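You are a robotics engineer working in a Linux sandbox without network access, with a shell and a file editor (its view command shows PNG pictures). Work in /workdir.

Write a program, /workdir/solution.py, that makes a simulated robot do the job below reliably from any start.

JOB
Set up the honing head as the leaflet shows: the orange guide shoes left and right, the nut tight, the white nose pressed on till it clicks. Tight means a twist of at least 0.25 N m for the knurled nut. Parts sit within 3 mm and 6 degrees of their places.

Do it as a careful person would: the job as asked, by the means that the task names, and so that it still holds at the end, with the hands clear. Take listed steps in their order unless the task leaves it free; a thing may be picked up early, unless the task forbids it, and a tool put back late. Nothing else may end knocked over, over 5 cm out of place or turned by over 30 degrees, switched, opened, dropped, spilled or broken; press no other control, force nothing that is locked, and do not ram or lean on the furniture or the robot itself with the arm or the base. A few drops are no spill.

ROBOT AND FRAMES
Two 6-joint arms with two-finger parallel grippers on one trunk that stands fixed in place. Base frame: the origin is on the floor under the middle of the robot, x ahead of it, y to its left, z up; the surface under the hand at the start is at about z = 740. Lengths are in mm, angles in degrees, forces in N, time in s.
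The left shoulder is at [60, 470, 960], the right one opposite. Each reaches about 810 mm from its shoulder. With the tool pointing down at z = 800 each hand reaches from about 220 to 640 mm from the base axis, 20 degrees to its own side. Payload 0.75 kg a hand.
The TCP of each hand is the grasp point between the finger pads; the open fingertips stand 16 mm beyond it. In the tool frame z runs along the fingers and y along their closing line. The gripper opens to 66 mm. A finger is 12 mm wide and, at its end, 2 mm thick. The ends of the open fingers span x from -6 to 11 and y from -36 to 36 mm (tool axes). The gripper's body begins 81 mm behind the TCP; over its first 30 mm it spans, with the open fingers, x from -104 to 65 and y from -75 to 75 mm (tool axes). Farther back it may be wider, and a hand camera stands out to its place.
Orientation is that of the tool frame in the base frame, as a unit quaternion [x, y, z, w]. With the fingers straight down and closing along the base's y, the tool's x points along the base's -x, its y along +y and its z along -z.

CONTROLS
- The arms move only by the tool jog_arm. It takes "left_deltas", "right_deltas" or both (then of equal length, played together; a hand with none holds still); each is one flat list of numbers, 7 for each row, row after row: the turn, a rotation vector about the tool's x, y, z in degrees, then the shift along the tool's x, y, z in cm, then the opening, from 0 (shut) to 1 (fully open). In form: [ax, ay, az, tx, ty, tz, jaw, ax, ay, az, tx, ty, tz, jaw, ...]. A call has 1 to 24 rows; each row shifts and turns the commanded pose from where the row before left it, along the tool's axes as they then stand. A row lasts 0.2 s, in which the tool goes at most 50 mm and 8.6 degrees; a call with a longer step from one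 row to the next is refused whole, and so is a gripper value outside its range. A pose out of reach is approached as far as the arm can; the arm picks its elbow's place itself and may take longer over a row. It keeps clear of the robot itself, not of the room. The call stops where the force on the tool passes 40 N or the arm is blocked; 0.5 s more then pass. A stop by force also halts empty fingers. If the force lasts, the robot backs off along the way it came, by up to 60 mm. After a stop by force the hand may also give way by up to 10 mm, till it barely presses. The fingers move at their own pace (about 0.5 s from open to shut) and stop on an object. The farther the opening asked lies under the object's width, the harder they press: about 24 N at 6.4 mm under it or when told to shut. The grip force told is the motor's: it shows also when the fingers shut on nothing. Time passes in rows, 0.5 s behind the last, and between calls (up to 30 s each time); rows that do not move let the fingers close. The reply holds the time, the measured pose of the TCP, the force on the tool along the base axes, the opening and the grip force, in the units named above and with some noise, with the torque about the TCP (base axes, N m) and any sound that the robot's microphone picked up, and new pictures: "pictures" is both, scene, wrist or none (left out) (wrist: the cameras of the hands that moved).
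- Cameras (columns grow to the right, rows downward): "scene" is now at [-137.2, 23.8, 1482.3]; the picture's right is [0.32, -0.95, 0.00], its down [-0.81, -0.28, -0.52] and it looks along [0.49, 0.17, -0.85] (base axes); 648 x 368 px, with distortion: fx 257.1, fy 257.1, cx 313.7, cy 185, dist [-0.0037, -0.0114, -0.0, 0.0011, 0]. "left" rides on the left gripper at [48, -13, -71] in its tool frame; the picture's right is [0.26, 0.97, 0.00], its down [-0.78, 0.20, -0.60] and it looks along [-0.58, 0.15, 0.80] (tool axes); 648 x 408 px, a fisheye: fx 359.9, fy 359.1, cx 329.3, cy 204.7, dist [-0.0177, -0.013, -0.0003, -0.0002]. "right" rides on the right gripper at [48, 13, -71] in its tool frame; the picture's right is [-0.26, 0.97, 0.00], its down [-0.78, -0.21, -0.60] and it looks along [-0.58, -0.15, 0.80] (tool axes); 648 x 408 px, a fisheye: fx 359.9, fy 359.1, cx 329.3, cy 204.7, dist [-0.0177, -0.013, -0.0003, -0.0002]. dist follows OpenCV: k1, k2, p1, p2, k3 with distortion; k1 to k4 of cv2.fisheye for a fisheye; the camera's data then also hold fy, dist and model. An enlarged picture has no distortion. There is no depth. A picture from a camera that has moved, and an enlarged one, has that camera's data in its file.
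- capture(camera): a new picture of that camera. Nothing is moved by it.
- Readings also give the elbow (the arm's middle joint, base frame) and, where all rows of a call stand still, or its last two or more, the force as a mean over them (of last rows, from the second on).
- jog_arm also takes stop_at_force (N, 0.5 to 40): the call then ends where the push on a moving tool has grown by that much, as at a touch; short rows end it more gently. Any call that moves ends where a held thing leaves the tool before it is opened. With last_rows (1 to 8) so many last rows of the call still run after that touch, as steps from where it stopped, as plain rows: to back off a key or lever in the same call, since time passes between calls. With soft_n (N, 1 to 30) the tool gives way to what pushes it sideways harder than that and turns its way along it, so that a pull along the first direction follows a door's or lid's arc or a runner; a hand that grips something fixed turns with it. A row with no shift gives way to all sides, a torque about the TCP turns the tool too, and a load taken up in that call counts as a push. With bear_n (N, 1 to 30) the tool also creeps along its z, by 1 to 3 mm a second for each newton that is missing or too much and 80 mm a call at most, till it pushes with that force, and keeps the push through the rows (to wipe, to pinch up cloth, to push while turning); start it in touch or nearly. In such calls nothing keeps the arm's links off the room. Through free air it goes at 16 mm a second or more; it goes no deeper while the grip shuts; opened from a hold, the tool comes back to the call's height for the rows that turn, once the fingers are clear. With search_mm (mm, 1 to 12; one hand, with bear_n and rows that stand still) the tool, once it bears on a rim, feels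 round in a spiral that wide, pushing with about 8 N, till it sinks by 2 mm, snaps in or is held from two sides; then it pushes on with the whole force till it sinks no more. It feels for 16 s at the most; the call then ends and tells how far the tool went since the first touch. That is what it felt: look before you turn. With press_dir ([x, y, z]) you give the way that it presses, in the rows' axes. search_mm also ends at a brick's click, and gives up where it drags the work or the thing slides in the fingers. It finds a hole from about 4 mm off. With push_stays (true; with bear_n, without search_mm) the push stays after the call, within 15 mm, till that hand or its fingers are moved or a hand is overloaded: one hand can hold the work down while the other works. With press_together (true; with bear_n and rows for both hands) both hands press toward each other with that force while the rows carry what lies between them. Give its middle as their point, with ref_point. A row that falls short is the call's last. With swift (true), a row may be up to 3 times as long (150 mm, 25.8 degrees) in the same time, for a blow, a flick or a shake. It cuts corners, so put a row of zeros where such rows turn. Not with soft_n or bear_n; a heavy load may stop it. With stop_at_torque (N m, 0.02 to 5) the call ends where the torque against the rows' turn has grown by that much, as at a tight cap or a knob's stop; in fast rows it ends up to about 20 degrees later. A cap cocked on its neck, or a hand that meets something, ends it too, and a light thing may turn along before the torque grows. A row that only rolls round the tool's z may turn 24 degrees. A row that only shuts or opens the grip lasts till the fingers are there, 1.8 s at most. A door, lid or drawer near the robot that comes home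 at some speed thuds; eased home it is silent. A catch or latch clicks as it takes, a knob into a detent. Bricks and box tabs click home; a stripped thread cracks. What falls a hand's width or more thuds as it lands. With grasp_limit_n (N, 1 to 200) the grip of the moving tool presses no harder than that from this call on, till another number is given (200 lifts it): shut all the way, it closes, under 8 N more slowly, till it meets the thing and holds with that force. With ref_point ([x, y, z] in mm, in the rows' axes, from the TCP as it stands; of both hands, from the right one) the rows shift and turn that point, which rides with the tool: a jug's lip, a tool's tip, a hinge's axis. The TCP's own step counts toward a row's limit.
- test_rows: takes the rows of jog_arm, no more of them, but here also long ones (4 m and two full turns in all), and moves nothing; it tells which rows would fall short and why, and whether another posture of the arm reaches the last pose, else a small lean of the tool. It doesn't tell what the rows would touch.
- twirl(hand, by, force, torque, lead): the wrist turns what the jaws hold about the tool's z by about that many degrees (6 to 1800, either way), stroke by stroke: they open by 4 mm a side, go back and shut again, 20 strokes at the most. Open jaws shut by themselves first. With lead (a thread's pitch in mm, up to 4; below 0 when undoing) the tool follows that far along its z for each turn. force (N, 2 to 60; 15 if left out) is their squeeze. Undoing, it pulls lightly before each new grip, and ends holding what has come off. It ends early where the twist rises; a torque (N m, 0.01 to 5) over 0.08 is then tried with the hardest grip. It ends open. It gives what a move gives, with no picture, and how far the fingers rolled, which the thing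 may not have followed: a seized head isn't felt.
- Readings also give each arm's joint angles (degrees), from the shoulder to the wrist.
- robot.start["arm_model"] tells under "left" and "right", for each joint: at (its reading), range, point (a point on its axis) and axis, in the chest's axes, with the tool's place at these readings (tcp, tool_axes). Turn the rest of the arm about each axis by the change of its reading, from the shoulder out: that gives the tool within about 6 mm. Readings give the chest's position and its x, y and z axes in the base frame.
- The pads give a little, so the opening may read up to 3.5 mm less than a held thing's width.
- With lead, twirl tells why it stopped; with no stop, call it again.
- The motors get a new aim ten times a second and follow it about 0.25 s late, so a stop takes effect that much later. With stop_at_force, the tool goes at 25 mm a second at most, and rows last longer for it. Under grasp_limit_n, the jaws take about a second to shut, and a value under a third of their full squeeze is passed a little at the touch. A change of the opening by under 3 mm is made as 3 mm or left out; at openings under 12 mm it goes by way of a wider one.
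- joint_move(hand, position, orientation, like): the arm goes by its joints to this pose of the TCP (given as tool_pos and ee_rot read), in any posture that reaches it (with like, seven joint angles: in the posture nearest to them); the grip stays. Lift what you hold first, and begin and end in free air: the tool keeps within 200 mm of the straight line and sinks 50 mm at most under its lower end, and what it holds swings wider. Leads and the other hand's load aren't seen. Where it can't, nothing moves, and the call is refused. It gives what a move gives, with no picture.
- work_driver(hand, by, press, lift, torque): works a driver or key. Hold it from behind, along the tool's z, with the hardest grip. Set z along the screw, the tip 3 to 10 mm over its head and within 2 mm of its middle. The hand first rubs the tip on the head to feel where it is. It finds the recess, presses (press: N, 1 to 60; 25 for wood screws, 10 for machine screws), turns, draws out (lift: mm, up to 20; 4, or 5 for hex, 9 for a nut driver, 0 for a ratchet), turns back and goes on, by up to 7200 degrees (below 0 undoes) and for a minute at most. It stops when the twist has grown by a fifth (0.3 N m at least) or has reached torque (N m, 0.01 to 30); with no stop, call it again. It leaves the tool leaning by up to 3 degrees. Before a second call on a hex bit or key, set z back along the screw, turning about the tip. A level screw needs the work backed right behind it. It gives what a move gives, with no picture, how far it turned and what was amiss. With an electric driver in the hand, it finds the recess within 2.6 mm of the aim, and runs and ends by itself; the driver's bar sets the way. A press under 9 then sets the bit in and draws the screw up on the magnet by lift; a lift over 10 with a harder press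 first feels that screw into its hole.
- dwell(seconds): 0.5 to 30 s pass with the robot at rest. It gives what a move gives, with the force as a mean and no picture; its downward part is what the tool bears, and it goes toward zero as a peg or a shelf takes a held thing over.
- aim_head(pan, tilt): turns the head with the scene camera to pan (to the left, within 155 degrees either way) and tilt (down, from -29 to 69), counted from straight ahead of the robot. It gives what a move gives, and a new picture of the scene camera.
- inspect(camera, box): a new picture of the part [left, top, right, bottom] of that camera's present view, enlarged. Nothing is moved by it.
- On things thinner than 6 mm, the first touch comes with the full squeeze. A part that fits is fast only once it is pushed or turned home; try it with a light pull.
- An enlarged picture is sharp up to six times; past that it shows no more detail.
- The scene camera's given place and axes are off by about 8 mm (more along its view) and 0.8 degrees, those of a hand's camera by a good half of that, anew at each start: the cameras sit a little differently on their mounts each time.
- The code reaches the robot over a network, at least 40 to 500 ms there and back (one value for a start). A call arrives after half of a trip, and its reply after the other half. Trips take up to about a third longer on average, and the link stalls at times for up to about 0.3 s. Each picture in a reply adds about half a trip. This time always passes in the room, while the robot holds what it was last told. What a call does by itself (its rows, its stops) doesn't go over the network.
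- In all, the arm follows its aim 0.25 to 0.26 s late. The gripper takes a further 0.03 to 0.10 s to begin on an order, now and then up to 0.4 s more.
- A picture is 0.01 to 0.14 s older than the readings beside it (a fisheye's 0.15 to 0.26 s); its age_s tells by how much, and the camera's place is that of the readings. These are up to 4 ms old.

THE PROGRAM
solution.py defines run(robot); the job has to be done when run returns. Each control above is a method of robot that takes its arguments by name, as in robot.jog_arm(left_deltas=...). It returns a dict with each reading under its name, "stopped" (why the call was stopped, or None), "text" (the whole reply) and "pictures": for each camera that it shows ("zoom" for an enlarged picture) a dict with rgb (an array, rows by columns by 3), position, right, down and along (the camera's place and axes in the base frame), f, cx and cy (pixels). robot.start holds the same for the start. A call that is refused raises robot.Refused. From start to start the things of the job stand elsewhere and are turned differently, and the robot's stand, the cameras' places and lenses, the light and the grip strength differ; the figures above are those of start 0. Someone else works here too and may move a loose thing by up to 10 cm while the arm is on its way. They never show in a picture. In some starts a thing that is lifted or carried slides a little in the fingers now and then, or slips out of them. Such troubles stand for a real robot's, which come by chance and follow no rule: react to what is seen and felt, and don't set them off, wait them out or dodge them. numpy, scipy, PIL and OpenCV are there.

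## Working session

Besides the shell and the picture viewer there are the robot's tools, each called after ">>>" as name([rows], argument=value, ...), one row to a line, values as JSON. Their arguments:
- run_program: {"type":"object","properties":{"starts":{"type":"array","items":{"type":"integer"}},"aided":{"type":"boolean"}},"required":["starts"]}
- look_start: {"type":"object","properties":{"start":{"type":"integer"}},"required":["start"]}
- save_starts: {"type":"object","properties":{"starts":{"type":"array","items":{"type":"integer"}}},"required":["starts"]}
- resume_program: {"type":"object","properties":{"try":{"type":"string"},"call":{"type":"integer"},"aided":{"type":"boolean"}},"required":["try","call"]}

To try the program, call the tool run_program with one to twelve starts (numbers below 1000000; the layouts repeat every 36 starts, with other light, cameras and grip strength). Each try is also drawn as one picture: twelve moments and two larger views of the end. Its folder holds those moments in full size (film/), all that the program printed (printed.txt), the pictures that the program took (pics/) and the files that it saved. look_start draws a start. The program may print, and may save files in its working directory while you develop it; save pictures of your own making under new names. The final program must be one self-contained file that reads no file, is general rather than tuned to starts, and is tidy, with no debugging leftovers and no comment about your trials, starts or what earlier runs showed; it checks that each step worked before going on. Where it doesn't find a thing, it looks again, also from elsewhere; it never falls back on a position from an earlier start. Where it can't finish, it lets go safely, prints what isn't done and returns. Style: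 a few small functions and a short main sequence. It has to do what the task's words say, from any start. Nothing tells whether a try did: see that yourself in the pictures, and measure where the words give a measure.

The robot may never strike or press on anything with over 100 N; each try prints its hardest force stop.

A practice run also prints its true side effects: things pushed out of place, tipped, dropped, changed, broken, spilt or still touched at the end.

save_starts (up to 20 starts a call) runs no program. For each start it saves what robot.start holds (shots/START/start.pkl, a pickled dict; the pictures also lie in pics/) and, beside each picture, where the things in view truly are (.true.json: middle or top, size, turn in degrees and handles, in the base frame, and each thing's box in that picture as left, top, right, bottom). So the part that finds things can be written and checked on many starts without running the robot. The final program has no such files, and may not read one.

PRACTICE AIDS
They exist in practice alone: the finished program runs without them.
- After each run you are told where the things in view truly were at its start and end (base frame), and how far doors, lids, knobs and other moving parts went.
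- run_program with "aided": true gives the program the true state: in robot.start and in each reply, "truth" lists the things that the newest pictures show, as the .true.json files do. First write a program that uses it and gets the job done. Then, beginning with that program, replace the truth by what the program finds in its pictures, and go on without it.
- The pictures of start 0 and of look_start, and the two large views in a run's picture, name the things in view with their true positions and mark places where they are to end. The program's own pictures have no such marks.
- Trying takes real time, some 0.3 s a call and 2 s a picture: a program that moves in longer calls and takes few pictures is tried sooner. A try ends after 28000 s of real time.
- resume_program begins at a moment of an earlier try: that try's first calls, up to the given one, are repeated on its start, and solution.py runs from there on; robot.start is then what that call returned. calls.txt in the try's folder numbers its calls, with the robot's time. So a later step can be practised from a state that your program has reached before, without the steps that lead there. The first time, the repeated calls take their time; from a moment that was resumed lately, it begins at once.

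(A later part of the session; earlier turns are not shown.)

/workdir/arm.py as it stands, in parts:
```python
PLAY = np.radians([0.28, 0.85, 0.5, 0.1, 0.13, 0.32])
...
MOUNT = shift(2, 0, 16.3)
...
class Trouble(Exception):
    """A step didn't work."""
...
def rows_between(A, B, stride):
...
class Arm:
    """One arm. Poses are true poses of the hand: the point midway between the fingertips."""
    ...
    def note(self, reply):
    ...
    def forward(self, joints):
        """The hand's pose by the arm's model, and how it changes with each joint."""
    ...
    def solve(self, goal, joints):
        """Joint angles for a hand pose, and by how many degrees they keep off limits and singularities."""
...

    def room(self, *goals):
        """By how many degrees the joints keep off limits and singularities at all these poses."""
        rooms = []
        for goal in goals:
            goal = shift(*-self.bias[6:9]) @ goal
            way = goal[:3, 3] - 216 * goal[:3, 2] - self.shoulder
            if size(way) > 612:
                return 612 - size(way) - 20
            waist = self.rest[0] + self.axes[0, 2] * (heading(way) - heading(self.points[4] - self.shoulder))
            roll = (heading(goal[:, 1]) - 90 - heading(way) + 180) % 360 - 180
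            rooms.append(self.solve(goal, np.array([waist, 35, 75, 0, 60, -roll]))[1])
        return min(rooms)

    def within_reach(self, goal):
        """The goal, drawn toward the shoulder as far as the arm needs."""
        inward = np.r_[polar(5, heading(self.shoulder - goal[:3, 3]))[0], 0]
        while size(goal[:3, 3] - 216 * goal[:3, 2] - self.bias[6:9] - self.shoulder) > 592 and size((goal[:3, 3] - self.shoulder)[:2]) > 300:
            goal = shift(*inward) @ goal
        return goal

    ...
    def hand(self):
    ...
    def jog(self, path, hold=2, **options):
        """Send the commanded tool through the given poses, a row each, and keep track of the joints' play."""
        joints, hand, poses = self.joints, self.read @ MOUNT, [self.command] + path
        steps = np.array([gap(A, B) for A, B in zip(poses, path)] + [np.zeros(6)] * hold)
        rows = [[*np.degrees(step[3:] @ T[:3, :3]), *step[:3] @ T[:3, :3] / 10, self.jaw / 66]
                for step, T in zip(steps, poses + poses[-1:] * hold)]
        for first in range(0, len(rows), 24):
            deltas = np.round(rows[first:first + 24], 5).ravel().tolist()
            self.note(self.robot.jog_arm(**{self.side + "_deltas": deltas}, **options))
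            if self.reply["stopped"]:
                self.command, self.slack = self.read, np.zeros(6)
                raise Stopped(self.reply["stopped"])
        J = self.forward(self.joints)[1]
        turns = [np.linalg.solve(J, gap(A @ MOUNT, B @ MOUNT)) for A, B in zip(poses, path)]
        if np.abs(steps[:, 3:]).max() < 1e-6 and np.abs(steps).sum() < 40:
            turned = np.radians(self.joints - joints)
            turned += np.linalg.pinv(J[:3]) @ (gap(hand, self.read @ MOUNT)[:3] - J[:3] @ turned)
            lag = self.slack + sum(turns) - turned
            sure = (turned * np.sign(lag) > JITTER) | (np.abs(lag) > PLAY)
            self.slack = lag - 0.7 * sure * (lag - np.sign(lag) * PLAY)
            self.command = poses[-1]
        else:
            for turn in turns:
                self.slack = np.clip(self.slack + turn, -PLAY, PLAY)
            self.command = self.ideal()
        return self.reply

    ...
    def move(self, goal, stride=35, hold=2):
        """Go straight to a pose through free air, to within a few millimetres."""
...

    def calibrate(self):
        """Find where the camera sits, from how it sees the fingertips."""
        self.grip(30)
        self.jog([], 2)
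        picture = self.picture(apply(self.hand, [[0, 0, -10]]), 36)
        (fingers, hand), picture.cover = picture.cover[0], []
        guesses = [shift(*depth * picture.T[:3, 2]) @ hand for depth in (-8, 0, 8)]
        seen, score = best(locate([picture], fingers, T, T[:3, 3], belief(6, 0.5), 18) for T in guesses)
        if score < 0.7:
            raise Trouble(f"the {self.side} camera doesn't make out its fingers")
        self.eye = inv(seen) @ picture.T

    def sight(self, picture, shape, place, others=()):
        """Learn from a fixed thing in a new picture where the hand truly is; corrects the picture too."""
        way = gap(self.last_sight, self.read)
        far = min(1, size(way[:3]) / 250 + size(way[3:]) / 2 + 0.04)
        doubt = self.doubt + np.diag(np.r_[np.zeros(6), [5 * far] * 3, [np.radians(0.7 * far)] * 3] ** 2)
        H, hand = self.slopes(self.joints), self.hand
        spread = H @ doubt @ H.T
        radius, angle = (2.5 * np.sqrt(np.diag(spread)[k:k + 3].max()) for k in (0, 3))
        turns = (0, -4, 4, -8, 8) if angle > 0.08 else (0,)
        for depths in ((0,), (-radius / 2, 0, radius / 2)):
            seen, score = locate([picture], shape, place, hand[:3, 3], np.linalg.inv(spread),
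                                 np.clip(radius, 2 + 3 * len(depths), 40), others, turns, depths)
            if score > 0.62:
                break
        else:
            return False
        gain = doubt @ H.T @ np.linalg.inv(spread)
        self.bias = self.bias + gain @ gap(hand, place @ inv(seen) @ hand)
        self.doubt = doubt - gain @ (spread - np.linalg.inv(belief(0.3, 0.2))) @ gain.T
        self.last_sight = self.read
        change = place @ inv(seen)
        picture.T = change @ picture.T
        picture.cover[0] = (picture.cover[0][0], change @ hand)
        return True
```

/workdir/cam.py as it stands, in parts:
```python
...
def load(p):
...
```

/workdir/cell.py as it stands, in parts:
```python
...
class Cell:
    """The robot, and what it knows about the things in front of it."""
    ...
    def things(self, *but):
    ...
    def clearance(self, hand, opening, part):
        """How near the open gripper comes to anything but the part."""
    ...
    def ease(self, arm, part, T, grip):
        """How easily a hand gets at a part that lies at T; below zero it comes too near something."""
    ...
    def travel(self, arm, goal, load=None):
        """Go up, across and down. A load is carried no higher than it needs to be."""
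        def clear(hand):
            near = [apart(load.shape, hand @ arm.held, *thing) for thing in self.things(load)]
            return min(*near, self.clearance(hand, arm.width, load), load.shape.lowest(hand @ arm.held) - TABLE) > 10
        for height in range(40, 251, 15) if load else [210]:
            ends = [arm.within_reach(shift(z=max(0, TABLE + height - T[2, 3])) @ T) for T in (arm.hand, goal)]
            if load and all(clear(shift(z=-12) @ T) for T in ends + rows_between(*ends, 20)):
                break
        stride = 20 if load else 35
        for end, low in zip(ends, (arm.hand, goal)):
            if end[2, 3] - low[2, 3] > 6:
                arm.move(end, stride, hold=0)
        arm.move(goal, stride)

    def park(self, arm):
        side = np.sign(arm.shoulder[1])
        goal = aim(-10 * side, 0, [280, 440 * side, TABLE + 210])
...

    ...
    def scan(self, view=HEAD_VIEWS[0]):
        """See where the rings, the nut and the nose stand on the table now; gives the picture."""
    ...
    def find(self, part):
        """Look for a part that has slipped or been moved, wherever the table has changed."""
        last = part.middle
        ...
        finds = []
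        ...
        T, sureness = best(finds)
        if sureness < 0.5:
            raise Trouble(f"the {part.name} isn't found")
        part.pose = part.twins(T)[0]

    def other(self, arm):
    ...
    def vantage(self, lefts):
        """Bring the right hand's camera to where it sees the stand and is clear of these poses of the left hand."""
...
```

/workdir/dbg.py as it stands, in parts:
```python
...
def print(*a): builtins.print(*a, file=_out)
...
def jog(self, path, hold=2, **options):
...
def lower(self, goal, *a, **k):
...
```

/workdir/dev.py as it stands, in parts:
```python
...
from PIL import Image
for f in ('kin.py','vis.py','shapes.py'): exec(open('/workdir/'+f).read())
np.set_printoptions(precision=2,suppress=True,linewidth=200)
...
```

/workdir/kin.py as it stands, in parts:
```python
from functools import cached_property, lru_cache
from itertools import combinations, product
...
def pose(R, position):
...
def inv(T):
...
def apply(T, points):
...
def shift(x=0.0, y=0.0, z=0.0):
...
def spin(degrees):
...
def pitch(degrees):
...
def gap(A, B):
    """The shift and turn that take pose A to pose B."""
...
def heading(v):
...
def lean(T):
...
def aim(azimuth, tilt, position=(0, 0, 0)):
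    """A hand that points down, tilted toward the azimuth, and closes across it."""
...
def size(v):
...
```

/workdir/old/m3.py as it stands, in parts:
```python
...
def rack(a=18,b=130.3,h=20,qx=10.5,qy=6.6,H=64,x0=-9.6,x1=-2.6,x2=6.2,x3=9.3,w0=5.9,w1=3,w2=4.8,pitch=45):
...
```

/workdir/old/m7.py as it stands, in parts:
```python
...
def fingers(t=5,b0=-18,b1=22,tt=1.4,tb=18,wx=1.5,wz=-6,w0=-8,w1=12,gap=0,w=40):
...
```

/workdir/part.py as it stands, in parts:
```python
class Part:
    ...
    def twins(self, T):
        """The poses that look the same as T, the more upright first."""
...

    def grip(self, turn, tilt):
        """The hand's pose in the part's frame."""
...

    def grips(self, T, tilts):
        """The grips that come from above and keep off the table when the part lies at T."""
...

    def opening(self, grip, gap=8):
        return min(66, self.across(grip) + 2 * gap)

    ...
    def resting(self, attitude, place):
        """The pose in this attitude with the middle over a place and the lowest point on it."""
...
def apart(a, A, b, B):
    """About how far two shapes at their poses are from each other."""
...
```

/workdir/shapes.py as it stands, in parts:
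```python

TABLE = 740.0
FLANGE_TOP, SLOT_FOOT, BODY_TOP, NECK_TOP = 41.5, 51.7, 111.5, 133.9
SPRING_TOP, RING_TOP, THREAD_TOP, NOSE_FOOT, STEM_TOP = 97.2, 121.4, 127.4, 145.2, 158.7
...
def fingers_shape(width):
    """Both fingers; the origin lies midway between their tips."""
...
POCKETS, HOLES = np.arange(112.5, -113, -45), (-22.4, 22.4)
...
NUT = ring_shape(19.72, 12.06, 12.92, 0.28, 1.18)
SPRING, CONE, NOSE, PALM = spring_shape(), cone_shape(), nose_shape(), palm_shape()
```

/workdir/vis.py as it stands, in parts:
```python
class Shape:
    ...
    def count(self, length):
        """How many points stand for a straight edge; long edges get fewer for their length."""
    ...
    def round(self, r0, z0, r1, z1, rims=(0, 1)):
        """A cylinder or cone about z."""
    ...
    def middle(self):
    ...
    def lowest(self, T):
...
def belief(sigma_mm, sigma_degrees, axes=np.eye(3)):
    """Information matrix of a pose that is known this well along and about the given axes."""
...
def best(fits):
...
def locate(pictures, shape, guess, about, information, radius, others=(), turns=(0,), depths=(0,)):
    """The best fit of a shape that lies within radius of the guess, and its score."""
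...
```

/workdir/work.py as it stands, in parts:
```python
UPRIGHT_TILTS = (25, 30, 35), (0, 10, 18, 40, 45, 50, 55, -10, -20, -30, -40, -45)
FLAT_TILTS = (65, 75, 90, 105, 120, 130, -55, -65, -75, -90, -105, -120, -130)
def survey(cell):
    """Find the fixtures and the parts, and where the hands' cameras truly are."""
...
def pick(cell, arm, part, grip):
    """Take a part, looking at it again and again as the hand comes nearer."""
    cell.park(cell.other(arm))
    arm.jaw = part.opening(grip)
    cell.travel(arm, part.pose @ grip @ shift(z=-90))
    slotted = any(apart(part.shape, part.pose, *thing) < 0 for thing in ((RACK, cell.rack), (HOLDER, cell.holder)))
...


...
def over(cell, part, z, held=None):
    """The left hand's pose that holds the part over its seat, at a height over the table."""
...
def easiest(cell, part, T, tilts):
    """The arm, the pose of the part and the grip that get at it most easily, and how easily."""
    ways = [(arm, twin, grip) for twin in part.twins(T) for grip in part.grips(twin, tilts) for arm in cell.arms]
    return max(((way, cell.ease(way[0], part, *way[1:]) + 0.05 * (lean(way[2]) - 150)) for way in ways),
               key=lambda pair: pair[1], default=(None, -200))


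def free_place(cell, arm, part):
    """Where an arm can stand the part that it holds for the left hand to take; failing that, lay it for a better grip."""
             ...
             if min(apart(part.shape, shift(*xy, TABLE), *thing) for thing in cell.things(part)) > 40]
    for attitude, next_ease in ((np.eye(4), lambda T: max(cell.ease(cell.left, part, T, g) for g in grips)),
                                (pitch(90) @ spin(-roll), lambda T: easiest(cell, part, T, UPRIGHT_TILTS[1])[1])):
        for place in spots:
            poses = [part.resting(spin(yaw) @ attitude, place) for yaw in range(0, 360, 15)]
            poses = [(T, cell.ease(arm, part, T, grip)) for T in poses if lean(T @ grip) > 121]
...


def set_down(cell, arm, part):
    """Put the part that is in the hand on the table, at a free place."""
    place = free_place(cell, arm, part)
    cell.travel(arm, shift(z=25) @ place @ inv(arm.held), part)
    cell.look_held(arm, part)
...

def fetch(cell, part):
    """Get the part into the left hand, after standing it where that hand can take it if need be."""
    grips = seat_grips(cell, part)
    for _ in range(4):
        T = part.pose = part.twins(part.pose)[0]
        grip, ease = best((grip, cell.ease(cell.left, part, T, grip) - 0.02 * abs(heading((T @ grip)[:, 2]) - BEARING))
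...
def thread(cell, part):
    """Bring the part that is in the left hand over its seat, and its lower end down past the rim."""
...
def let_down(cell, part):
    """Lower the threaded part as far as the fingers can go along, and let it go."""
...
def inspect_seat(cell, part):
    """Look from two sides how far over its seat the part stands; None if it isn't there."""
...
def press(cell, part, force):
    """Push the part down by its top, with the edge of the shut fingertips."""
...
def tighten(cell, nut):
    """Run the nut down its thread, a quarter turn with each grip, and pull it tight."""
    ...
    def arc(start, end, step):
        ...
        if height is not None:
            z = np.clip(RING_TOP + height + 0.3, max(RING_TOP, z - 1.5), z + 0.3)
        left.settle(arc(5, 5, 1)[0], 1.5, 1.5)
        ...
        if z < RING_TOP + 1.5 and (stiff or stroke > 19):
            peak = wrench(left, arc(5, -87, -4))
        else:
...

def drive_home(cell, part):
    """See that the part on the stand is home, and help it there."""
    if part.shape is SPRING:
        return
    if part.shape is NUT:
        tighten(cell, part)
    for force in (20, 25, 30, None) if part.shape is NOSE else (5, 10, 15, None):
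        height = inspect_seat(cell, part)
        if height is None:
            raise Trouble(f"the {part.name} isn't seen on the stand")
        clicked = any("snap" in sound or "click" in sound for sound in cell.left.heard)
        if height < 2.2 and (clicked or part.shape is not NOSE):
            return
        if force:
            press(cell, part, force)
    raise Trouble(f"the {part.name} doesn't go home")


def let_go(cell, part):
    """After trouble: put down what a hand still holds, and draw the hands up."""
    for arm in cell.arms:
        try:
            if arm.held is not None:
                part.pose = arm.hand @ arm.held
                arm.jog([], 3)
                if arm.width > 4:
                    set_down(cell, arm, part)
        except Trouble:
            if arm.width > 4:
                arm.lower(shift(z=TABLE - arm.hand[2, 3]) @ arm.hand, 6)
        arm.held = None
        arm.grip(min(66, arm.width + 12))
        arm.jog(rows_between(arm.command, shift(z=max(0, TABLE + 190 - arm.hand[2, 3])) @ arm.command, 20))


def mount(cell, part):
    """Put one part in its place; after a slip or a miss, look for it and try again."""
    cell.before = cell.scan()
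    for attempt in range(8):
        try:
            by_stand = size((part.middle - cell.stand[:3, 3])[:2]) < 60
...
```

```bash
cd /workdir && python3 - <<'E'
def sub(f,a,b):
    s=open(f).read(); assert s.count(a)==1,(f,a,s.count(a)); open(f,'w').write(s.replace(a,b))
sub('shapes.py',"TABLE = 740.0\n","TABLE, PLATFORM_TOP, PLATFORM_FRONT = 740.0, 890.0, 150.0\n")
sub('arm.py','''            self.note(self.robot.jog_arm(**{self.side + "_deltas": deltas}, **options))
''','''            try:
                self.note(self.robot.jog_arm(**{self.side + "_deltas": deltas}, **options))
            except self.robot.Refused as refusal:
                raise Trouble(f"a move of the {self.side} hand was refused: {refusal}") from refusal
''')
s=open('arm.py').read()
a=s.index('    def calibrate(self):'); b=s.index('    def sight(')
s=s[:a]+'''    def calibrate(self):
        """Find where the camera sits, from how it sees the fingertips."""
        for width, turn in ((30, 0), (40, 30), (22, -60), (34, 15)):
            self.grip(width)
            self.move(self.hand @ spin(turn))
            picture = self.picture(apply(self.hand, [[0, 0, -10]]), 36)
            (fingers, hand), picture.cover = picture.cover[0], []
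            guesses = [shift(*depth * picture.T[:3, 2]) @ hand for depth in (-8, 0, 8)]
            seen, score = best(locate([picture], fingers, T, T[:3, 3], belief(6, 0.5), 18) for T in guesses)
            if score > 0.7:
                self.eye = inv(seen) @ picture.T
                return
        raise Trouble(f"the {self.side} camera doesn't make out its fingers")

'''+s[b:]
open('arm.py','w').write(s)
sub('cell.py','''        """Look for a part that has slipped or been moved, wherever the table has changed."""''','''        """Look for a part that has slipped or been moved, wherever the table has changed; False if it isn't found."""''')
sub('cell.py','''        if sureness < 0.5:
            raise Trouble(f"the {part.name} isn't found")
        part.pose = part.twins(T)[0]
''','''        if sureness > 0.5:
            part.pose = part.twins(T)[0]
        return sureness > 0.5
''')
sub('work.py','''    place = free_place(cell, arm, part)
''','''    cell.park(cell.other(arm))
    place = free_place(cell, arm, part)
''')
sub('work.py',"np.clip(RING_TOP + height + 0.3, max(RING_TOP, z - 1.5), z + 0.3)","np.clip(RING_TOP + height + 0.3, RING_TOP, z + 0.3)")
sub('work.py',"arc(5, -87, -4)","arc(5, -47, -4)")
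s=open('work.py').read()
a=s.index('def drive_home(')
s=s[:a]+'''def drive_home(cell, part):
    """See that the part on the stand is home, and press it there if it isn't. The nut is home on its thread."""
    limit = 2.2 + (THREAD_TOP - RING_TOP if part.shape is NUT else 0)
    for force in (20, 25, 30, None) if part.shape is NOSE else (5, 10, 15, None):
        height = inspect_seat(cell, part)
        if height is None:
            raise Trouble(f"the {part.name} isn't seen on the stand")
        clicked = any("snap" in sound or "click" in sound for sound in cell.left.heard)
        if height < limit and (clicked or part.shape is not NOSE):
            return
        if force:
            press(cell, part, force)
    raise Trouble(f"the {part.name} doesn't go home")


def let_go(cell, part):
    """Put down what a hand still holds, and draw the hands up."""
    for arm in cell.arms:
        try:
            if arm.held is not None:
                part.pose = arm.hand @ arm.held
                arm.jog([], 3)
                if arm.width > 4:
                    set_down(cell, arm, part)
        except Trouble:
            if arm.width > 4:
                arm.lower(shift(z=TABLE - arm.hand[2, 3]) @ arm.hand, 6)
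        arm.held = None
        arm.grip(min(66, arm.width + 12))
        arm.jog(rows_between(arm.command, shift(z=max(0, TABLE + 190 - arm.hand[2, 3])) @ arm.command, 20))


def recover(cell, part):
    """After a slip or a miss, see where the part has got to; True if it is on the stand."""
    let_go(cell, part)
    last, hidden = part.pose, part.shape is SPRING
    by_stand = size((part.middle - cell.stand[:3, 3])[:2]) < 60
    if by_stand and not hidden and inspect_seat(cell, part) is not None:
        return True
    part.pose = last
    if cell.find(part):
        return False
    if by_stand and hidden:
        return True
    raise Trouble(f"the {part.name} isn't found")


def mount(cell, part):
    """Put one part in its place. The spring can't be seen there; the cone's height tells that it is in."""
    cell.before = cell.scan()
    for attempt in range(8):
        try:
            if attempt == 0 or not recover(cell, part):
                fetch(cell, part)
                cell.left.heard.clear()
                thread(cell, part)
                let_down(cell, part)
            if part.shape is not SPRING:
                drive_home(cell, part)
            if part.shape is NUT:
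                tighten(cell, part)
            part.pose, part.seated = cell.stand @ part.seat, True
            return
        except Trouble as trouble:
            print(f"At the {part.name}: {trouble}.")
    let_go(cell, part)
    raise Trouble(f"the {part.name} can't be put in its place")


def run(robot):
    cell = Cell(robot)
    try:
        survey(cell)
        for part in cell.parts:
            mount(cell, part)
    except Trouble as trouble:
        print(f"Giving up: {trouble}.")
    missing = [part.name for part in cell.parts if not part.seated]
    print("Not fitted: " + ", ".join(missing) if missing else "The honing head is set up.")
    for arm in cell.arms:
        with suppress(Trouble):
            cell.park(arm)
'''
open('work.py','w').write(s)
sub('kin.py',"from functools","from contextlib import suppress\nfrom functools")
sub('work.py','''    ways = [(arm, twin, grip) for twin in part.twins(T) for grip in part.grips(twin, tilts) for arm in cell.arms]
''','''    ways = [(arm, twin, grip) for twin in part.twins(T) for grip in part.grips(twin, tilts) for arm in cell.arms
            if tilts is FLAT_TILTS or PALM.lowest(grip) > 12.5]
''')
E
cat > mk.sh <<'E'
#!/bin/bash
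# ./mk.sh            -> final build;  ./mk.sh dbg.py [eN.py] -> dev build
cd /workdir; cat kin.py vis.py shapes.py arm.py part.py cell.py work.py "$@" > solution.py; cd v; python3 -c "import runpy;runpy.run_path(\"../solution.py\")"
E
cat > off.py <<'E'
exec(open('/workdir/dev.py').read())
for f in ('arm.py','part.py','cell.py','work.py'): exec(compile(open('/workdir/'+f).read(),f,'exec'))
import time
class Fake:
    def __init__(s,k): s.start=pickle.load(open(f'/workdir/shots/{k}/start.pkl','rb'))
def fake_cell(k):
    cell=Cell(Fake(k)); cell.stand=shift(550,50,TABLE); cell.rack=shift(580,-200.5,TABLE); cell.holder=shift(620,240,TABLE)
    t=json.load(open(glob.glob(f'/workdir/shots/{k}/**/*scene*.true.json',recursive=True)[0])); t=t if isinstance(t,list) else t['things']
    P=cell.parts
    for p,y in zip(P[1:7],POCKETS[::-1]): p.pose=p.home=cell.rack@shift(y=y,z=4)
    for p,y in zip(P[7:9],HOLES[::-1]): p.pose=p.home=cell.holder@shift(y=y,z=4)@spin(89)
    for i,n in ((0,'lower keeper'),(9,'upper keeper'),(10,'nut'),(11,'nose')):
        x=[x for x in t if n in x['name']]
        P[i].pose=shift(*x[0]['centre'][:2],TABLE) if x else None
    return cell
E
cat > v/p1.py <<'E'
exec(open('/workdir/off.py').read())
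def desc(T): return f"{T[:2,3].round()} az {heading(T[:,2]):.0f} tilt {180-lean(T):.0f} cam {'low' if T[2,0]<0 else 'up'}"
def pick(cell,arm,part,grip):
    arm.held=inv(grip); log.append(f"pick {arm.side[0]} {desc(part.pose@grip)} g{180-lean(grip):.0f} e{cell.ease(arm,part,part.pose,grip):.0f}")
def set_down(cell,arm,part):
    part.pose=free_place(cell,arm,part); log.append(f"put lean {lean(part.pose):.0f} {desc(part.pose@inv(arm.held))}")
rng=np.random.default_rng(int(sys.argv[2]))
if sys.argv[1]=='nom':
  for k in (0,5,9):
    cell=fake_cell(k)
    for part in cell.parts:
        log=[]; t=time.time()
        try: fetch(cell,part)
        except Trouble as e: log.append('FAIL '+str(e))
        part.pose=cell.stand@part.seat; part.seated=True
        print(k,part.name,f'{time.time()-t:.1f}s',' | '.join(log))
else:
  for n in range(int(sys.argv[1])):
    cell=fake_cell(int(rng.integers(20))); i=rng.choice([1,2,3,4,5,6,7,8,11,11])
    for p in cell.parts[:i]: p.pose=cell.stand@p.seat; p.seated=True
    part=cell.parts[i]
    while True:
        c=part.pose[:2,3] if rng.random()<0.6 else np.array([380,-20])
        A=spin(rng.uniform(0,360))@pitch(180 if i==11 and rng.random()<.3 else 90)@spin(90*rng.integers(4))
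        T=part.resting(A,np.r_[c+rng.normal(size=2)*40,TABLE])
        if min(apart(part.shape,T,*th) for th in cell.things(part))>0: break
    part.pose=T; log=[]; t=time.time(); near=min(apart(part.shape,T,*th) for th in cell.things(part))
    head=f"{part.name} {part.middle[:2].round()} lean {lean(T):.0f} yaw {heading(T[:,2]):.0f} near {near:.0f}"
    try: fetch(cell,part)
    except Trouble as e: log.append('FAIL '+str(e))
    print(head,f'{time.time()-t:.1f}s\n     ',' | '.join(log[:-1] if 'FAIL' not in log[-1] else log))
E
(python3 v/p1.py nom 0 > v/o1.txt 2>&1 &) ; timeout 500 python3 v/p1.py 16 1; cat v/o1.txt
```

```text
stone [416.  -2.] lean 90 yaw 52 near 6 4.3s
      pick r [429.  15.] az 52 tilt 30 cam low g120 e15 | put lean 90 [380.  76.] az 90 tilt 30 cam low | pick r [380.  37.] az 90 tilt 35 cam up g55 e18 | put lean 0 [ 381. -122.] az -45 tilt 55 cam low
stone [ 420. -128.] lean 90 yaw 101 near 3 3.2s
      pick r [ 424. -146.] az 101 tilt 35 cam up g55 e15 | put lean 0 [457.  56.] az 30 tilt 55 cam low
guide shoe [ 662. -287.] lean 90 yaw -136 near 32 2.4s
      pick r [ 648. -300.] az 44 tilt 15 cam up g75 e12 | put lean 90 [380.  37.] az 90 tilt 15 cam up | pick r [380.  37.] az 90 tilt 35 cam up g55 e19 | put lean 0 [380.  57.] az 90 tilt 55 cam low
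stone [409. -40.] lean 90 yaw -77 near 3 0.4s
      pick r [414. -57.] az 103 tilt 35 cam up g55 e8 | put lean 0 [355.  57.] az 90 tilt 55 cam low
stone [379. -70.] lean 90 yaw -50 near 42 1.4s
      pick r [390. -83.] az 130 tilt 35 cam up g55 e20 | put lean 0 [427. -68.] az -30 tilt 55 cam low
stone [ 536. -215.] lean 90 yaw -128 near 1 0.4s
      pick r [ 524. -230.] az 52 tilt 45 cam low g45 e12 | put lean 0 [355. -44.] az 90 tilt 45 cam up
stone [314. -10.] lean 90 yaw -70 near 9 2.9s
      pick r [320. -26.] az 110 tilt 35 cam up g55 e6 | put lean 0 [ 353. -142.] az -60 tilt 55 cam low
stone [390.  16.] lean 90 yaw 152 near 33 15.2s
      pick l [375.  24.] az -28 tilt 25 cam low g65 e20 | put lean 90 [384. -29.] az -105 tilt 25 cam low | pick l [385. -28.] az -105 tilt 45 cam low g45 e11 | put lean 0 [357. 109.] az 60 tilt 45 cam up
stone [362.  11.] lean 90 yaw -41 near 29 0.5s
      pick r [376.  -0.] az 139 tilt 35 cam up g55 e6 | put lean 0 [380. -43.] az 75 tilt 55 cam low
feed cone [662. 128.] lean 90 yaw 2 near 34 0.1s
      FAIL the hands can't get at the feed cone
stone [429.  -5.] lean 90 yaw -132 near 14 10.5s
      pick l [429.  -5.] az -42 tilt 15 cam low g90 e16 | put lean 90 [356. -45.] az -15 tilt 15 cam low | pick l [360. -28.] az -105 tilt 45 cam low g45 e19 | put lean 0 [352. 101.] az 60 tilt 45 cam up
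nose [352. -14.] lean 180 yaw 88 near 65 22.7s
      pick l [352. -17.] az -92 tilt 50 cam low g130 e14 | FAIL there is no free place for the nose
feed cone [351.  -1.] lean 90 yaw 46 near 30 3.2s
      pick r [367.  15.] az 46 tilt 15 cam low g105 e20 | put lean 90 [366.  49.] az 60 tilt 15 cam low | pick l [365.  48.] az -120 tilt 45 cam low g45 e15 | put lean 0 [355.  30.] az -135 tilt 45 cam up
stone [ 519. -187.] lean 90 yaw -58 near 19 9.2s
      pick r [ 508. -170.] az -31 tilt 0 cam low g90 e18 | put lean 90 [300. -26.] az -30 tilt 0 cam low | pick r [309. -62.] az 105 tilt 35 cam up g55 e19 | put lean 0 [407. 131.] az 30 tilt 55 cam low
stone [367. -58.] lean 90 yaw -87 near 28 0.4s
      pick r [368. -75.] az 93 tilt 35 cam up g55 e19 | put lean 0 [355. -39.] az 90 tilt 55 cam low
stone [ 638. -180.] lean 90 yaw 176 near 10 6.6s
      pick r [ 621. -179.] az -4 tilt 15 cam low g75 e-0 | put lean 90 [389. -60.] az 120 tilt 15 cam low | pick r [388. -60.] az 120 tilt 35 cam up g55 e19 | put lean 0 [410. 106.] az 15 tilt 55 cam low
0 black ring 0.3s pick l [451. 143.] az 0 tilt 30 cam low g30 e20
0 guide shoe 0.3s pick r [ 574. -313.] az 0 tilt 25 cam low g25 e20 | put lean 0 [385. -48.] az 150 tilt 25 cam low | pick l [380. -45.] az -120 tilt 25 cam low g25 e13
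0 guide shoe 0.4s pick r [ 574. -268.] az 0 tilt 25 cam low g25 e20 | put lean 0 [374. -45.] az 0 tilt 25 cam low | pick l [380. -45.] az -90 tilt 35 cam low g35 e20
0 stone 0.3s pick r [ 574. -223.] az 0 tilt 25 cam low g25 e20 | put lean 0 [385. -48.] az 150 tilt 25 cam low | pick l [380. -45.] az -120 tilt 25 cam low g25 e13
0 stone 0.3s pick r [ 574. -178.] az 0 tilt 25 cam low g25 e20 | put lean 0 [380. -51.] az 90 tilt 25 cam low | pick l [380. -51.] az -90 tilt 30 cam low g30 e20
0 stone 0.3s pick r [ 574. -133.] az 0 tilt 25 cam low g25 e20 | put lean 0 [375. -42.] az -30 tilt 25 cam low | pick l [375. -42.] az -30 tilt 25 cam low g25 e20
0 stone 0.3s pick r [574. -88.] az 0 tilt 35 cam low g35 e17 | put lean 0 [374. -45.] az 0 tilt 35 cam low | pick l [380. -45.] az -90 tilt 25 cam low g25 e20
0 spring 0.1s pick l [620. 262.] az -31 tilt 30 cam low g30 e9
0 feed cone 0.1s pick l [620. 218.] az -46 tilt 30 cam low g30 e20
0 red ring 0.3s pick l [488. 294.] az -75 tilt 30 cam low g30 e20
0 nut 2.8s pick r [ 513. -113.] az 0 tilt 25 cam low g25 e20 | put lean 0 [380. -20.] az 0 tilt 25 cam low | pick l [380. -20.] az -30 tilt 30 cam low g30 e20
0 nose 2.6s pick r [ 461. -196.] az 75 tilt 25 cam low g25 e20 | put lean 0 [380. -20.] az 90 tilt 25 cam low | pick l [380. -20.] az -30 tilt 30 cam low g30 e20
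5 black ring 0.3s pick l [363. 111.] az 0 tilt 30 cam low g30 e20
5 guide shoe 0.4s pick r [ 574. -313.] az 0 tilt 25 cam low g25 e20 | put lean 0 [360. -48.] az 150 tilt 25 cam low | pick l [355. -45.] az -120 tilt 25 cam low g25 e17
5 guide shoe 0.4s pick r [ 574. -268.] az 0 tilt 25 cam low g25 e20 | put lean 0 [349. -45.] az 0 tilt 25 cam low | pick l [355. -45.] az -90 tilt 35 cam low g35 e20
5 stone 0.3s pick r [ 574. -223.] az 0 tilt 25 cam low g25 e20 | put lean 0 [360. -48.] az 150 tilt 25 cam low | pick l [355. -45.] az -120 tilt 25 cam low g25 e17
5 stone 0.4s pick r [ 574. -178.] az 0 tilt 25 cam low g25 e20 | put lean 0 [355. -51.] az 90 tilt 25 cam low | pick l [355. -51.] az -90 tilt 30 cam low g30 e20
5 stone 0.3s pick r [ 574. -133.] az 0 tilt 25 cam low g25 e20 | put lean 0 [350. -42.] az -30 tilt 25 cam low | pick l [350. -42.] az -30 tilt 25 cam low g25 e20
5 stone 0.4s pick r [574. -88.] az 0 tilt 35 cam low g35 e17 | put lean 0 [349. -45.] az 0 tilt 35 cam low | pick l [355. -45.] az -90 tilt 25 cam low g25 e20
5 spring 0.1s pick l [620. 262.] az -31 tilt 30 cam low g30 e9
5 feed cone 0.1s pick l [620. 218.] az -46 tilt 30 cam low g30 e20
5 red ring 0.3s pick l [523. 334.] az -60 tilt 30 cam low g30 e20
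5 nut 0.2s pick l [394.  22.] az -15 tilt 30 cam low g30 e20
5 nose 2.7s pick r [ 530. -252.] az -15 tilt 25 cam low g25 e20 | put lean 0 [380. -20.] az 0 tilt 25 cam low | pick l [380. -20.] az -30 tilt 30 cam low g30 e20
9 black ring 0.4s pick l [396. 163.] az 0 tilt 30 cam low g30 e20
9 guide shoe 0.9s pick r [ 574. -313.] az 0 tilt 25 cam low g25 e20 | put lean 0 [309.  26.] az 135 tilt 25 cam low | pick l [305.  30.] az -135 tilt 25 cam low g25 e20
9 guide shoe 0.4s pick r [ 574. -268.] az 0 tilt 25 cam low g25 e20 | put lean 0 [379.  49.] az 75 tilt 25 cam low | pick l [380.  55.] az -15 tilt 35 cam low g35 e20
9 stone 0.8s pick r [ 574. -223.] az 0 tilt 25 cam low g25 e20 | put lean 0 [309.  26.] az 135 tilt 25 cam low | pick l [305.  30.] az -135 tilt 25 cam low g25 e20
9 stone 0.4s pick r [ 574. -178.] az 0 tilt 25 cam low g25 e20 | put lean 0 [377.  50.] az 60 tilt 25 cam low | pick l [377.  50.] az -120 tilt 30 cam low g30 e20
9 stone 0.4s pick r [ 574. -133.] az 0 tilt 25 cam low g25 e20 | put lean 0 [374.  53.] az 15 tilt 25 cam low | pick l [374.  53.] az 15 tilt 25 cam low g25 e20
9 stone 0.4s pick r [574. -88.] az 0 tilt 35 cam low g35 e17 | put lean 0 [374.  53.] az 15 tilt 35 cam low | pick l [380.  55.] az -75 tilt 25 cam low g25 e20
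9 spring 0.1s pick l [620. 262.] az -31 tilt 30 cam low g30 e9
9 feed cone 0.1s pick l [620. 218.] az -46 tilt 30 cam low g30 e20
9 red ring 0.4s pick l [387. 297.] az -90 tilt 30 cam low g30 e20
9 nut 0.2s pick l [367. -32.] az -30 tilt 30 cam low g30 e20
9 nose 3.3s pick r [500. -76.] az 30 tilt 25 cam low g25 e20 | put lean 0 [380. -20.] az 30 tilt 25 cam low | pick l [380. -20.] az -30 tilt 30 cam low g30 e20
```

```bash
cd /workdir && python3 - <<'E'
def sub(f,a,b):
    s=open(f).read(); assert s.count(a)==1,(f,a,s.count(a)); open(f,'w').write(s.replace(a,b))
s=open('arm.py').read()
a=s.index('    def room(self, *goals):'); b=s.index('    def within_reach(')
s=s[:a]+'''    def posture(self, goal):
        """Like solve, but whatever the arm's present posture."""
        goal = shift(*-self.bias[6:9]) @ goal
        way = goal[:3, 3] - 216 * goal[:3, 2] - self.shoulder
        if size(way) > 612:
            return self.joints, 612 - size(way) - 20
        waist = self.rest[0] + self.axes[0, 2] * (heading(way) - heading(self.points[4] - self.shoulder))
        roll = (heading(goal[:, 1]) - 90 - heading(way) + 180) % 360 - 180
        return self.solve(goal, np.array([waist, 35, 75, 0, 60, -roll]))

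    def room(self, *goals):
        """By how many degrees the joints keep off limits and singularities at all these poses."""
        return min(self.posture(goal)[1] for goal in goals)

    def halfway(self, A, B):
        """Where to pass between two poses so that the wrist rolls the way that it can; mostly nowhere."""
        a, b = self.posture(A)[0], self.posture(B)[0]
        if abs(a[5] - b[5]) < 120:
            return []
        return [self.within_reach(pose(self.forward((a + b) / 2)[0][:3, :3], (A + B)[:3, 3] / 2))]

'''+s[b:]
open('arm.py','w').write(s)
s=open('cell.py').read()
a=s.index('        for height in range(40, 251, 15)'); b=s.index('    def park(')
s=s[:a]+'''        start, stride = arm.hand, 20 if load else 35
        for height in range(40, 251, 15) if load else [210]:
            A, B = (arm.within_reach(shift(z=max(0, TABLE + height - T[2, 3])) @ T) for T in (start, goal))
            via = [A, *arm.halfway(A, B), B]
            if load and all(clear(shift(z=-12) @ T) for leg in zip(via, via[1:]) for T in rows_between(*leg, 15)):
                break
        for T in via:
            if all(size(gap(T, end)[:3]) > 6 or size(gap(T, end)[3:]) > 0.1 for end in (start, goal)):
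                arm.move(T, stride, hold=0)
        arm.move(goal, stride)

'''+s[b:]
open('cell.py','w').write(s)
s=open('part.py').read()
a=s.index('    def grip(self, turn, tilt):'); b=s.index('    def opening(')
s=s[:a]+'''    def grip(self, turn, tilt, hold=None):
        """The hand's pose in the part's frame."""
        hold = self.hold if hold is None else hold
        place = [0, 0, hold] if self.round or turn % 180 else [-5.5, 0, hold - 1]
        return aim(turn, tilt, place) @ shift(z=np.interp(abs(tilt), [40, 60], [0, 3.5]))

    def grips(self, T, tilts):
        """The grips that come from above and keep off the table when the part lies at T."""
        turns = heading(T[2]) + np.arange(0, 360, 15) if self.round else range(0, 360, 90)
        middle = self.shape.middle[2]
        holds = [self.hold] if 90 not in tilts else [middle] if self.round else [self.hold, middle]
        grips = [self.grip(*choice) for choice in product(turns, tilts, holds)]
        if 90 in tilts and not self.round:
            grips += [shift(z=middle) @ spin(turn) @ pitch(90) @ spin(roll) @ shift(z=3)
                      for turn in range(0, 360, 15) for roll in (90, -90)]
        for grip in grips:
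            hand = T @ grip
            sunk = self.shape.lowest(T) + 1 - fingers_shape(self.opening(grip)).lowest(hand)
            if lean(hand) > 127 and abs(hand[2, 1]) < 0.5 and sunk < 3.5:
                yield inv(T) @ shift(z=max(sunk, 0)) @ hand

    def across(self, grip):
        """The part's width between the fingers."""
        if self.round:
            return 15.9 if self.shape is CONE and grip[2, 3] < 42 else self.width
        return (18.8, self.width, 59.4)[np.argmax(np.abs(grip[:3, 1]))]

'''+s[b:]
open('part.py','w').write(s)
sub('work.py','''    for attitude, next_ease in ((np.eye(4), lambda T: max(cell.ease(cell.left, part, T, g) for g in grips)),
                                (pitch(90) @ spin(-roll), lambda T: easiest(cell, part, T, UPRIGHT_TILTS[1])[1])):
''','''    for attitude, next_ease in ((np.eye(4), lambda T: max(cell.ease(cell.left, part, T, g) for g in grips)),
                                (pitch(90) @ spin(-roll), lambda T: easiest(cell, part, T, UPRIGHT_TILTS[1])[1]),
                                (pitch(90) @ spin(-roll), lambda T: 20)):
''')
sub('work.py',"    for _ in range(4):\n        T = part.pose","    for _ in range(5):\n        T = part.pose")
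E
cat > v/p2.py <<'E'
exec(open('/workdir/off.py').read())
def desc(T): return f"{T[:2,3].round()} az {heading(T[:,2]):.0f} t {180-lean(T):.0f} {'low' if T[2,0]<0 else 'up'}"
S={}
def jog(self,path,hold=2,**o):
    cell,part=S['cell'],S['part']
    for T in path:
        self.joints,room=self.solve(T@MOUNT,self.joints); self.read=self.command=T; h=T@MOUNT
        S['room']=min(S['room'],room)
        c=cell.clearance(h,self.jaw if self.held is None else self.width,part)
        if c<S['gap'][0]: S['gap']=(round(c),self.side,desc(h),round(h[2,3]))
        if self.held is not None and S['carry']:
            c=min([apart(part.shape,h@self.held,*t) for t in cell.things(part)]+[part.shape.lowest(h@self.held)-TABLE]); S['load']=min(S['load'],c); S['high']=max(S['high'],part.shape.lowest(h@self.held)-TABLE)
    self.slack=np.zeros(6); S['rows']+=len(path)
Arm.jog=jog; PLAY=PLAY*0
Arm.settle=lambda s,g,*a,**k: s.move(g)
Arm.rise=lambda s,g,*a: s.move(g)
def lower(s,g,*a,**k):
    if s.held is not None: g=shift(z=18)@g
    s.move(g)
Arm.lower=lower
def grip(s,w,force=200):
    s.jaw=w; s.width=w or S['part'].across(inv(S['part'].pose)@s.hand)
Arm.grip=grip
Cell.look=Cell.orient=lambda *a:False; Cell.look_held=lambda *a:True
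_t=Cell.travel
def travel(s,arm,goal,load=None):
    S['carry']=load is not None; _t(s,arm,goal,load); S['carry']=False
Cell.travel=travel
_p,_s=pick,set_down
def pick(cell,arm,part,grip):
    log.append(f"pick {arm.side[0]} {desc(part.pose@grip)} g{180-lean(grip):.0f} e{cell.ease(arm,part,part.pose,grip):.0f}"); _p(cell,arm,part,grip)
def set_down(cell,arm,part):
    _s(cell,arm,part); log.append(f"put {lean(part.pose):.0f} {desc(arm.hand)}")
def trial(cell,part,head):
    global log
    log=[]; t=time.time(); S.update(cell=cell,part=part,room=99,gap=(99,),load=99,high=0,carry=False,rows=0)
    try:
        for a in cell.arms: a.held=None; cell.park(a)
        S.update(room=99,gap=(99,))
        fetch(cell,part); g=S['high']
        top=max([NECK_TOP]+[o.seat[2,3]+o.shape.height for o in cell.parts if o.seated])
        cell.travel(cell.left,over(cell,part,top+25),part)
        cell.vantage([over(cell,part,part.entry+z) for z in (50,0,-35)]); v=desc(cell.right.hand)
        log.append(f'v {v} carry {g:.0f}')
    except Trouble as e: log.append('FAIL '+str(e))
    print(head,f"{time.time()-t:.0f}s room {S['room']:.0f} gap {S['gap']} load {S['load']:.0f}\n     ",' | '.join(log if 'FAIL' in log[-1] or len(sys.argv)>3 else [f'{len(log)//2} picks',log[-1]]),flush=True)
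rng=np.random.default_rng(int(sys.argv[2]))
if sys.argv[1]=='nom':
  for k in (int(sys.argv[2]),):
    cell=fake_cell(k)
    for part in cell.parts:
        trial(cell,part,f'{k} {part.name}'); part.pose=cell.stand@part.seat; part.seated=True
else:
  for n in range(int(sys.argv[1])):
    cell=fake_cell(int(rng.integers(20))); i=rng.choice([1,2,3,4,5,6,7,8,8,11,11])
    for p in cell.parts[:i]: p.pose=cell.stand@p.seat; p.seated=True
    part=cell.parts[i]
    while True:
        c=part.pose[:2,3] if rng.random()<0.6 else np.array([380,-20])
        A=spin(rng.uniform(0,360))@pitch(180 if i==11 and rng.random()<.3 else 90)@spin(90*rng.integers(4))
        T=part.resting(A,np.r_[c+rng.normal(size=2)*40,TABLE])
        if min(apart(part.shape,T,*th) for th in cell.things(part))>0: break
    part.pose=T; near=min(apart(part.shape,T,*th) for th in cell.things(part))
    trial(cell,part,f"{part.name} {part.middle[:2].round()} lean {lean(T):.0f} yaw {heading(T[:,2]):.0f} near {near:.0f}")
E
(python3 v/p2.py nom 9 > v/o1.txt 2>&1;  python3 v/p2.py 30 3 > v/o3.txt 2>&1 ) & timeout 550 python3 v/p2.py 30 2 > v/o2.txt 2>&1; wait; cat v/o1.txt | paste - - | cut -c1-200; cat v/o2.txt v/o3.txt | paste - - | grep -c . ; cat v/o2.txt v/o3.txt | paste - - | grep -E "FAIL|room -|gap \((-|[0-2],)|load (-|[0-9]\s)|Error"
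```

```text
Still running in the background as job /tmp/bash_jobs.1000/882f30459ae7 (pid 6519).
```

```bash
sleep 120; cd /workdir; cat v/o1.txt | paste - - | cut -c1-200; cat v/o2.txt v/o3.txt | paste - - | grep -c . ; cat v/o2.txt v/o3.txt | paste - - | grep -E "FAIL|room -|gap \((-|[0-2],)|load (-|[0-9]\s)|Error"; cat v/o2.txt v/o3.txt | grep -oE " [0-9]+s room" | tr -d 'a-z\n'
```

```text
9 black ring 1s room 20 gap (22, 'left', '[550.  50.] az -40 t 30 low', 903) load 25	      1 picks | v [ 463. -102.] az 60 t 25 low carry 0
9 guide shoe 2s room 14 gap (17, 'right', '[ 574. -313.] az -0 t 25 low', 792) load 19	      2 picks | v [ 463. -102.] az 60 t 25 low carry 97
9 guide shoe 1s room 7 gap (17, 'right', '[ 574. -268.] az -0 t 25 low', 792) load 21	      2 picks | v [ 498. -143.] az 75 t 25 low carry 97
9 stone 2s room 6 gap (17, 'right', '[ 574. -223.] az -0 t 25 low', 792) load 14	      2 picks | v [ 462. -102.] az 60 t 25 low carry 53
9 stone 1s room 11 gap (17, 'right', '[ 574. -178.] az -0 t 25 low', 792) load 8	      2 picks | v [ 463. -102.] az 60 t 25 low carry 54
9 stone 1s room 18 gap (17, 'right', '[ 574. -133.] az -0 t 25 low', 792) load 13	      2 picks | v [ 462. -102.] az 60 t 25 low carry 53
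9 stone 1s room 17 gap (23, 'right', '[574. -88.] az 0 t 35 low', 792) load 15	      2 picks | v [ 450. -123.] az 60 t 25 low carry 52
9 spring 0s room 19 gap (8, 'left', '[620. 262.] az -31 t 30 low', 782) load 21	      1 picks | v [ 462. -102.] az 60 t 25 low carry 0
9 feed cone 1s room 25 gap (18, 'left', '[620. 218.] az -46 t 30 low', 796) load 20	      1 picks | v [ 462. -102.] az 60 t 25 low carry 0
9 red ring 1s room 28 gap (24, 'left', '[550.  50.] az -40 t 30 low', 928) load 21	      1 picks | v [ 462. -102.] az 60 t 25 low carry 0
9 nut 1s room 22 gap (24, 'left', '[550.  50.] az -40 t 30 low', 929) load 23	      1 picks | v [ 462. -102.] az 60 t 25 low carry 0
9 nose 4s room 21 gap (23, 'right', '[500. -76.] az 30 t 25 low', 748) load 20	      2 picks | v [ 462. -102.] az 60 t 25 low carry 35
13
stone [ 652. -177.] lean 90 yaw -67 near 32 13s room 0 gap (0, 'right', '[ 653. -177.] az 23 t 30 up', 753) load 17	      3 picks | v [ 463. -102.] az 60 t 25 low carry 97
feed cone [658. 210.] lean 90 yaw -127 near 1 0s room 99 gap (99,) load 99	      FAIL the hands can't get at the feed cone
stone [420. -55.] lean 90 yaw 11 near 38 0s room 99 gap (99,) load 99	      pick r [402. -59.] az 11 t 35 up g55 e19 | FAIL the right hand can't reach [ 326. -167.  963.]
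nose [354. -52.] lean 180 yaw -105 near 41 465s room 16 gap (7, 'right', '[355. -49.] az 75 t 50 low', 751) load 25	      pick r [355. -49.] az 75 t 50 low g130 e7 | put 90 [380. -18.] az 90 t 40 up | pick l [380. -22.] az -90 t 35 low g55 e20 | put 90 [380. -22.] az -90 t 35 low | pick l [380. -22.] az -90 t 35 low g55 e20 | put 90 [380. -22.] az -90 t 35 low | pick l [380. -22.] az -90 t 35 low g55 e20 | put 90 [380. -22.] az -90 t 35 low | pick l [380. -22.] az -90 t 35 low g55 e20 | put 90 [380. -22.] az -90 t 35 low | FAIL the hands can't get at the nose
 13  6  0  2  0  3  5  3  8  7  7  465  1 
```

```bash
cd /workdir; pkill -f p2.py; python3 - <<'E'
def sub(f,a,b):
    s=open(f).read(); assert s.count(a)==1,(f,a,s.count(a)); open(f,'w').write(s.replace(a,b))
sub('part.py','''        holds = [self.hold] if 90 not in tilts else [middle] if self.round else [self.hold, middle]
        grips = [self.grip(*choice) for choice in product(turns, tilts, holds)]
''','''        grips = [self.grip(turn, tilt) for turn in turns for tilt in tilts if abs(tilt) <= 55 or not self.round]
        grips += [self.grip(turn, tilt, middle) for turn in turns for tilt in tilts if abs(tilt) >= 45]
''')
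sub('work.py','''    for attitude, next_ease in ((np.eye(4), lambda T: max(cell.ease(cell.left, part, T, g) for g in grips)),
                                (pitch(90) @ spin(-roll), lambda T: easiest(cell, part, T, UPRIGHT_TILTS[1])[1]),
                                (pitch(90) @ spin(-roll), lambda T: 20)):
        for place in spots:
''','''    lying = pitch(90) @ spin(-roll)
    for attitude, places, next_ease in ((np.eye(4), spots, lambda T: max(cell.ease(cell.left, part, T, g) for g in grips)),
                                        (lying, spots[::4], lambda T: easiest(cell, part, T, (50, -45))[1]),
                                        (lying, spots, lambda T: 20)):
        for place in places:
''')
E
cat > v/t.py <<'E'
exec(open('/workdir/off.py').read())
cell=fake_cell(0); R=cell.right
A=aim(10,0,[280,-440,950]); G=aim(191,-35,[402,-59,746])@shift(z=-90); B=R.within_reach(shift(z=950-G[2,3])@G)
print(R.posture(A),R.posture(G),R.posture(B)); via=[A,*R.halfway(A,B),B]; q=R.posture(A)[0]
for leg in zip(via,via[1:]):
    for T in rows_between(*leg,35): q,r=R.solve(T,q); print(T[:3,3].round(),q.round(),round(r))
E
python3 v/t.py
```

```text
(array([  7.78, -22.67, 130.86,  -0.01,  71.85,  -2.26]), np.float64(47.137743746147606)) (array([ 65.99,  27.6 , 104.91, -50.99,  37.23, -86.11]), np.float64(29.230847770833904)) (array([  65.98,   14.66,   96.71,  -36.21,   52.75, -106.71]), np.float64(44.74932191601403))
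[ 283. -424.  950.] [  9. -22. 130.   2.  72.   6.] 48
[ 286. -408.  950.] [ 11. -21. 129.   5.  71.  14.] 49
[ 289. -392.  950.] [ 13. -20. 129.   7.  70.  22.] 49
[ 292. -375.  950.] [ 14. -19. 129.   9.  68.  31.] 49
[ 296. -359.  950.] [ 16. -19. 129.  12.  66.  39.] 49
[ 299. -343.  950.] [ 18. -19. 129.  13.  63.  48.] 49
[ 302. -327.  950.] [ 20. -18. 129.  15.  61.  56.] 49
[ 305. -311.  950.] [ 23. -18. 129.  16.  58.  66.] 49
[ 308. -295.  950.] [ 26. -18. 129.  16.  54.  75.] 46
[ 311. -279.  950.] [ 29. -17. 130.  16.  50.  86.] 42
[ 314. -262.  950.] [ 32. -16. 129.  15.  47.  97.] 39
[ 317. -246.  950.] [ 35. -16. 129.  12.  43. 109.] 35
[ 320. -230.  950.] [ 39. -14. 129.   9.  40. 122.] 32
[ 323. -214.  950.] [ 43. -13. 128.   4.  37. 137.] 29
[ 327. -198.  950.] [ 46. -11. 126.  -2.  35. 152.] 23
[ 330. -182.  950.] [ 50.  -9. 125.  -9.  34. 168.] 7
[ 333. -166.  950.] [ 53.  -6. 122. -16.  34. 175.] -53
[ 336. -150.  950.] [ 56.  -3. 119. -23.  35. 175.] -106
[ 339. -133.  950.] [ 59.  -0. 116. -28.  38. 175.] -153
[ 342. -117.  950.] [ 61.   3. 112. -32.  41. 175.] -196
[ 345. -101.  950.] [ 63.   7. 108. -34.  44. 175.] -233
[348. -85. 950.] [ 65.  10. 103. -36.  48. 175.] -265
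[351. -69. 950.] [ 66.  14.  97. -36.  53. 175.] -294
```

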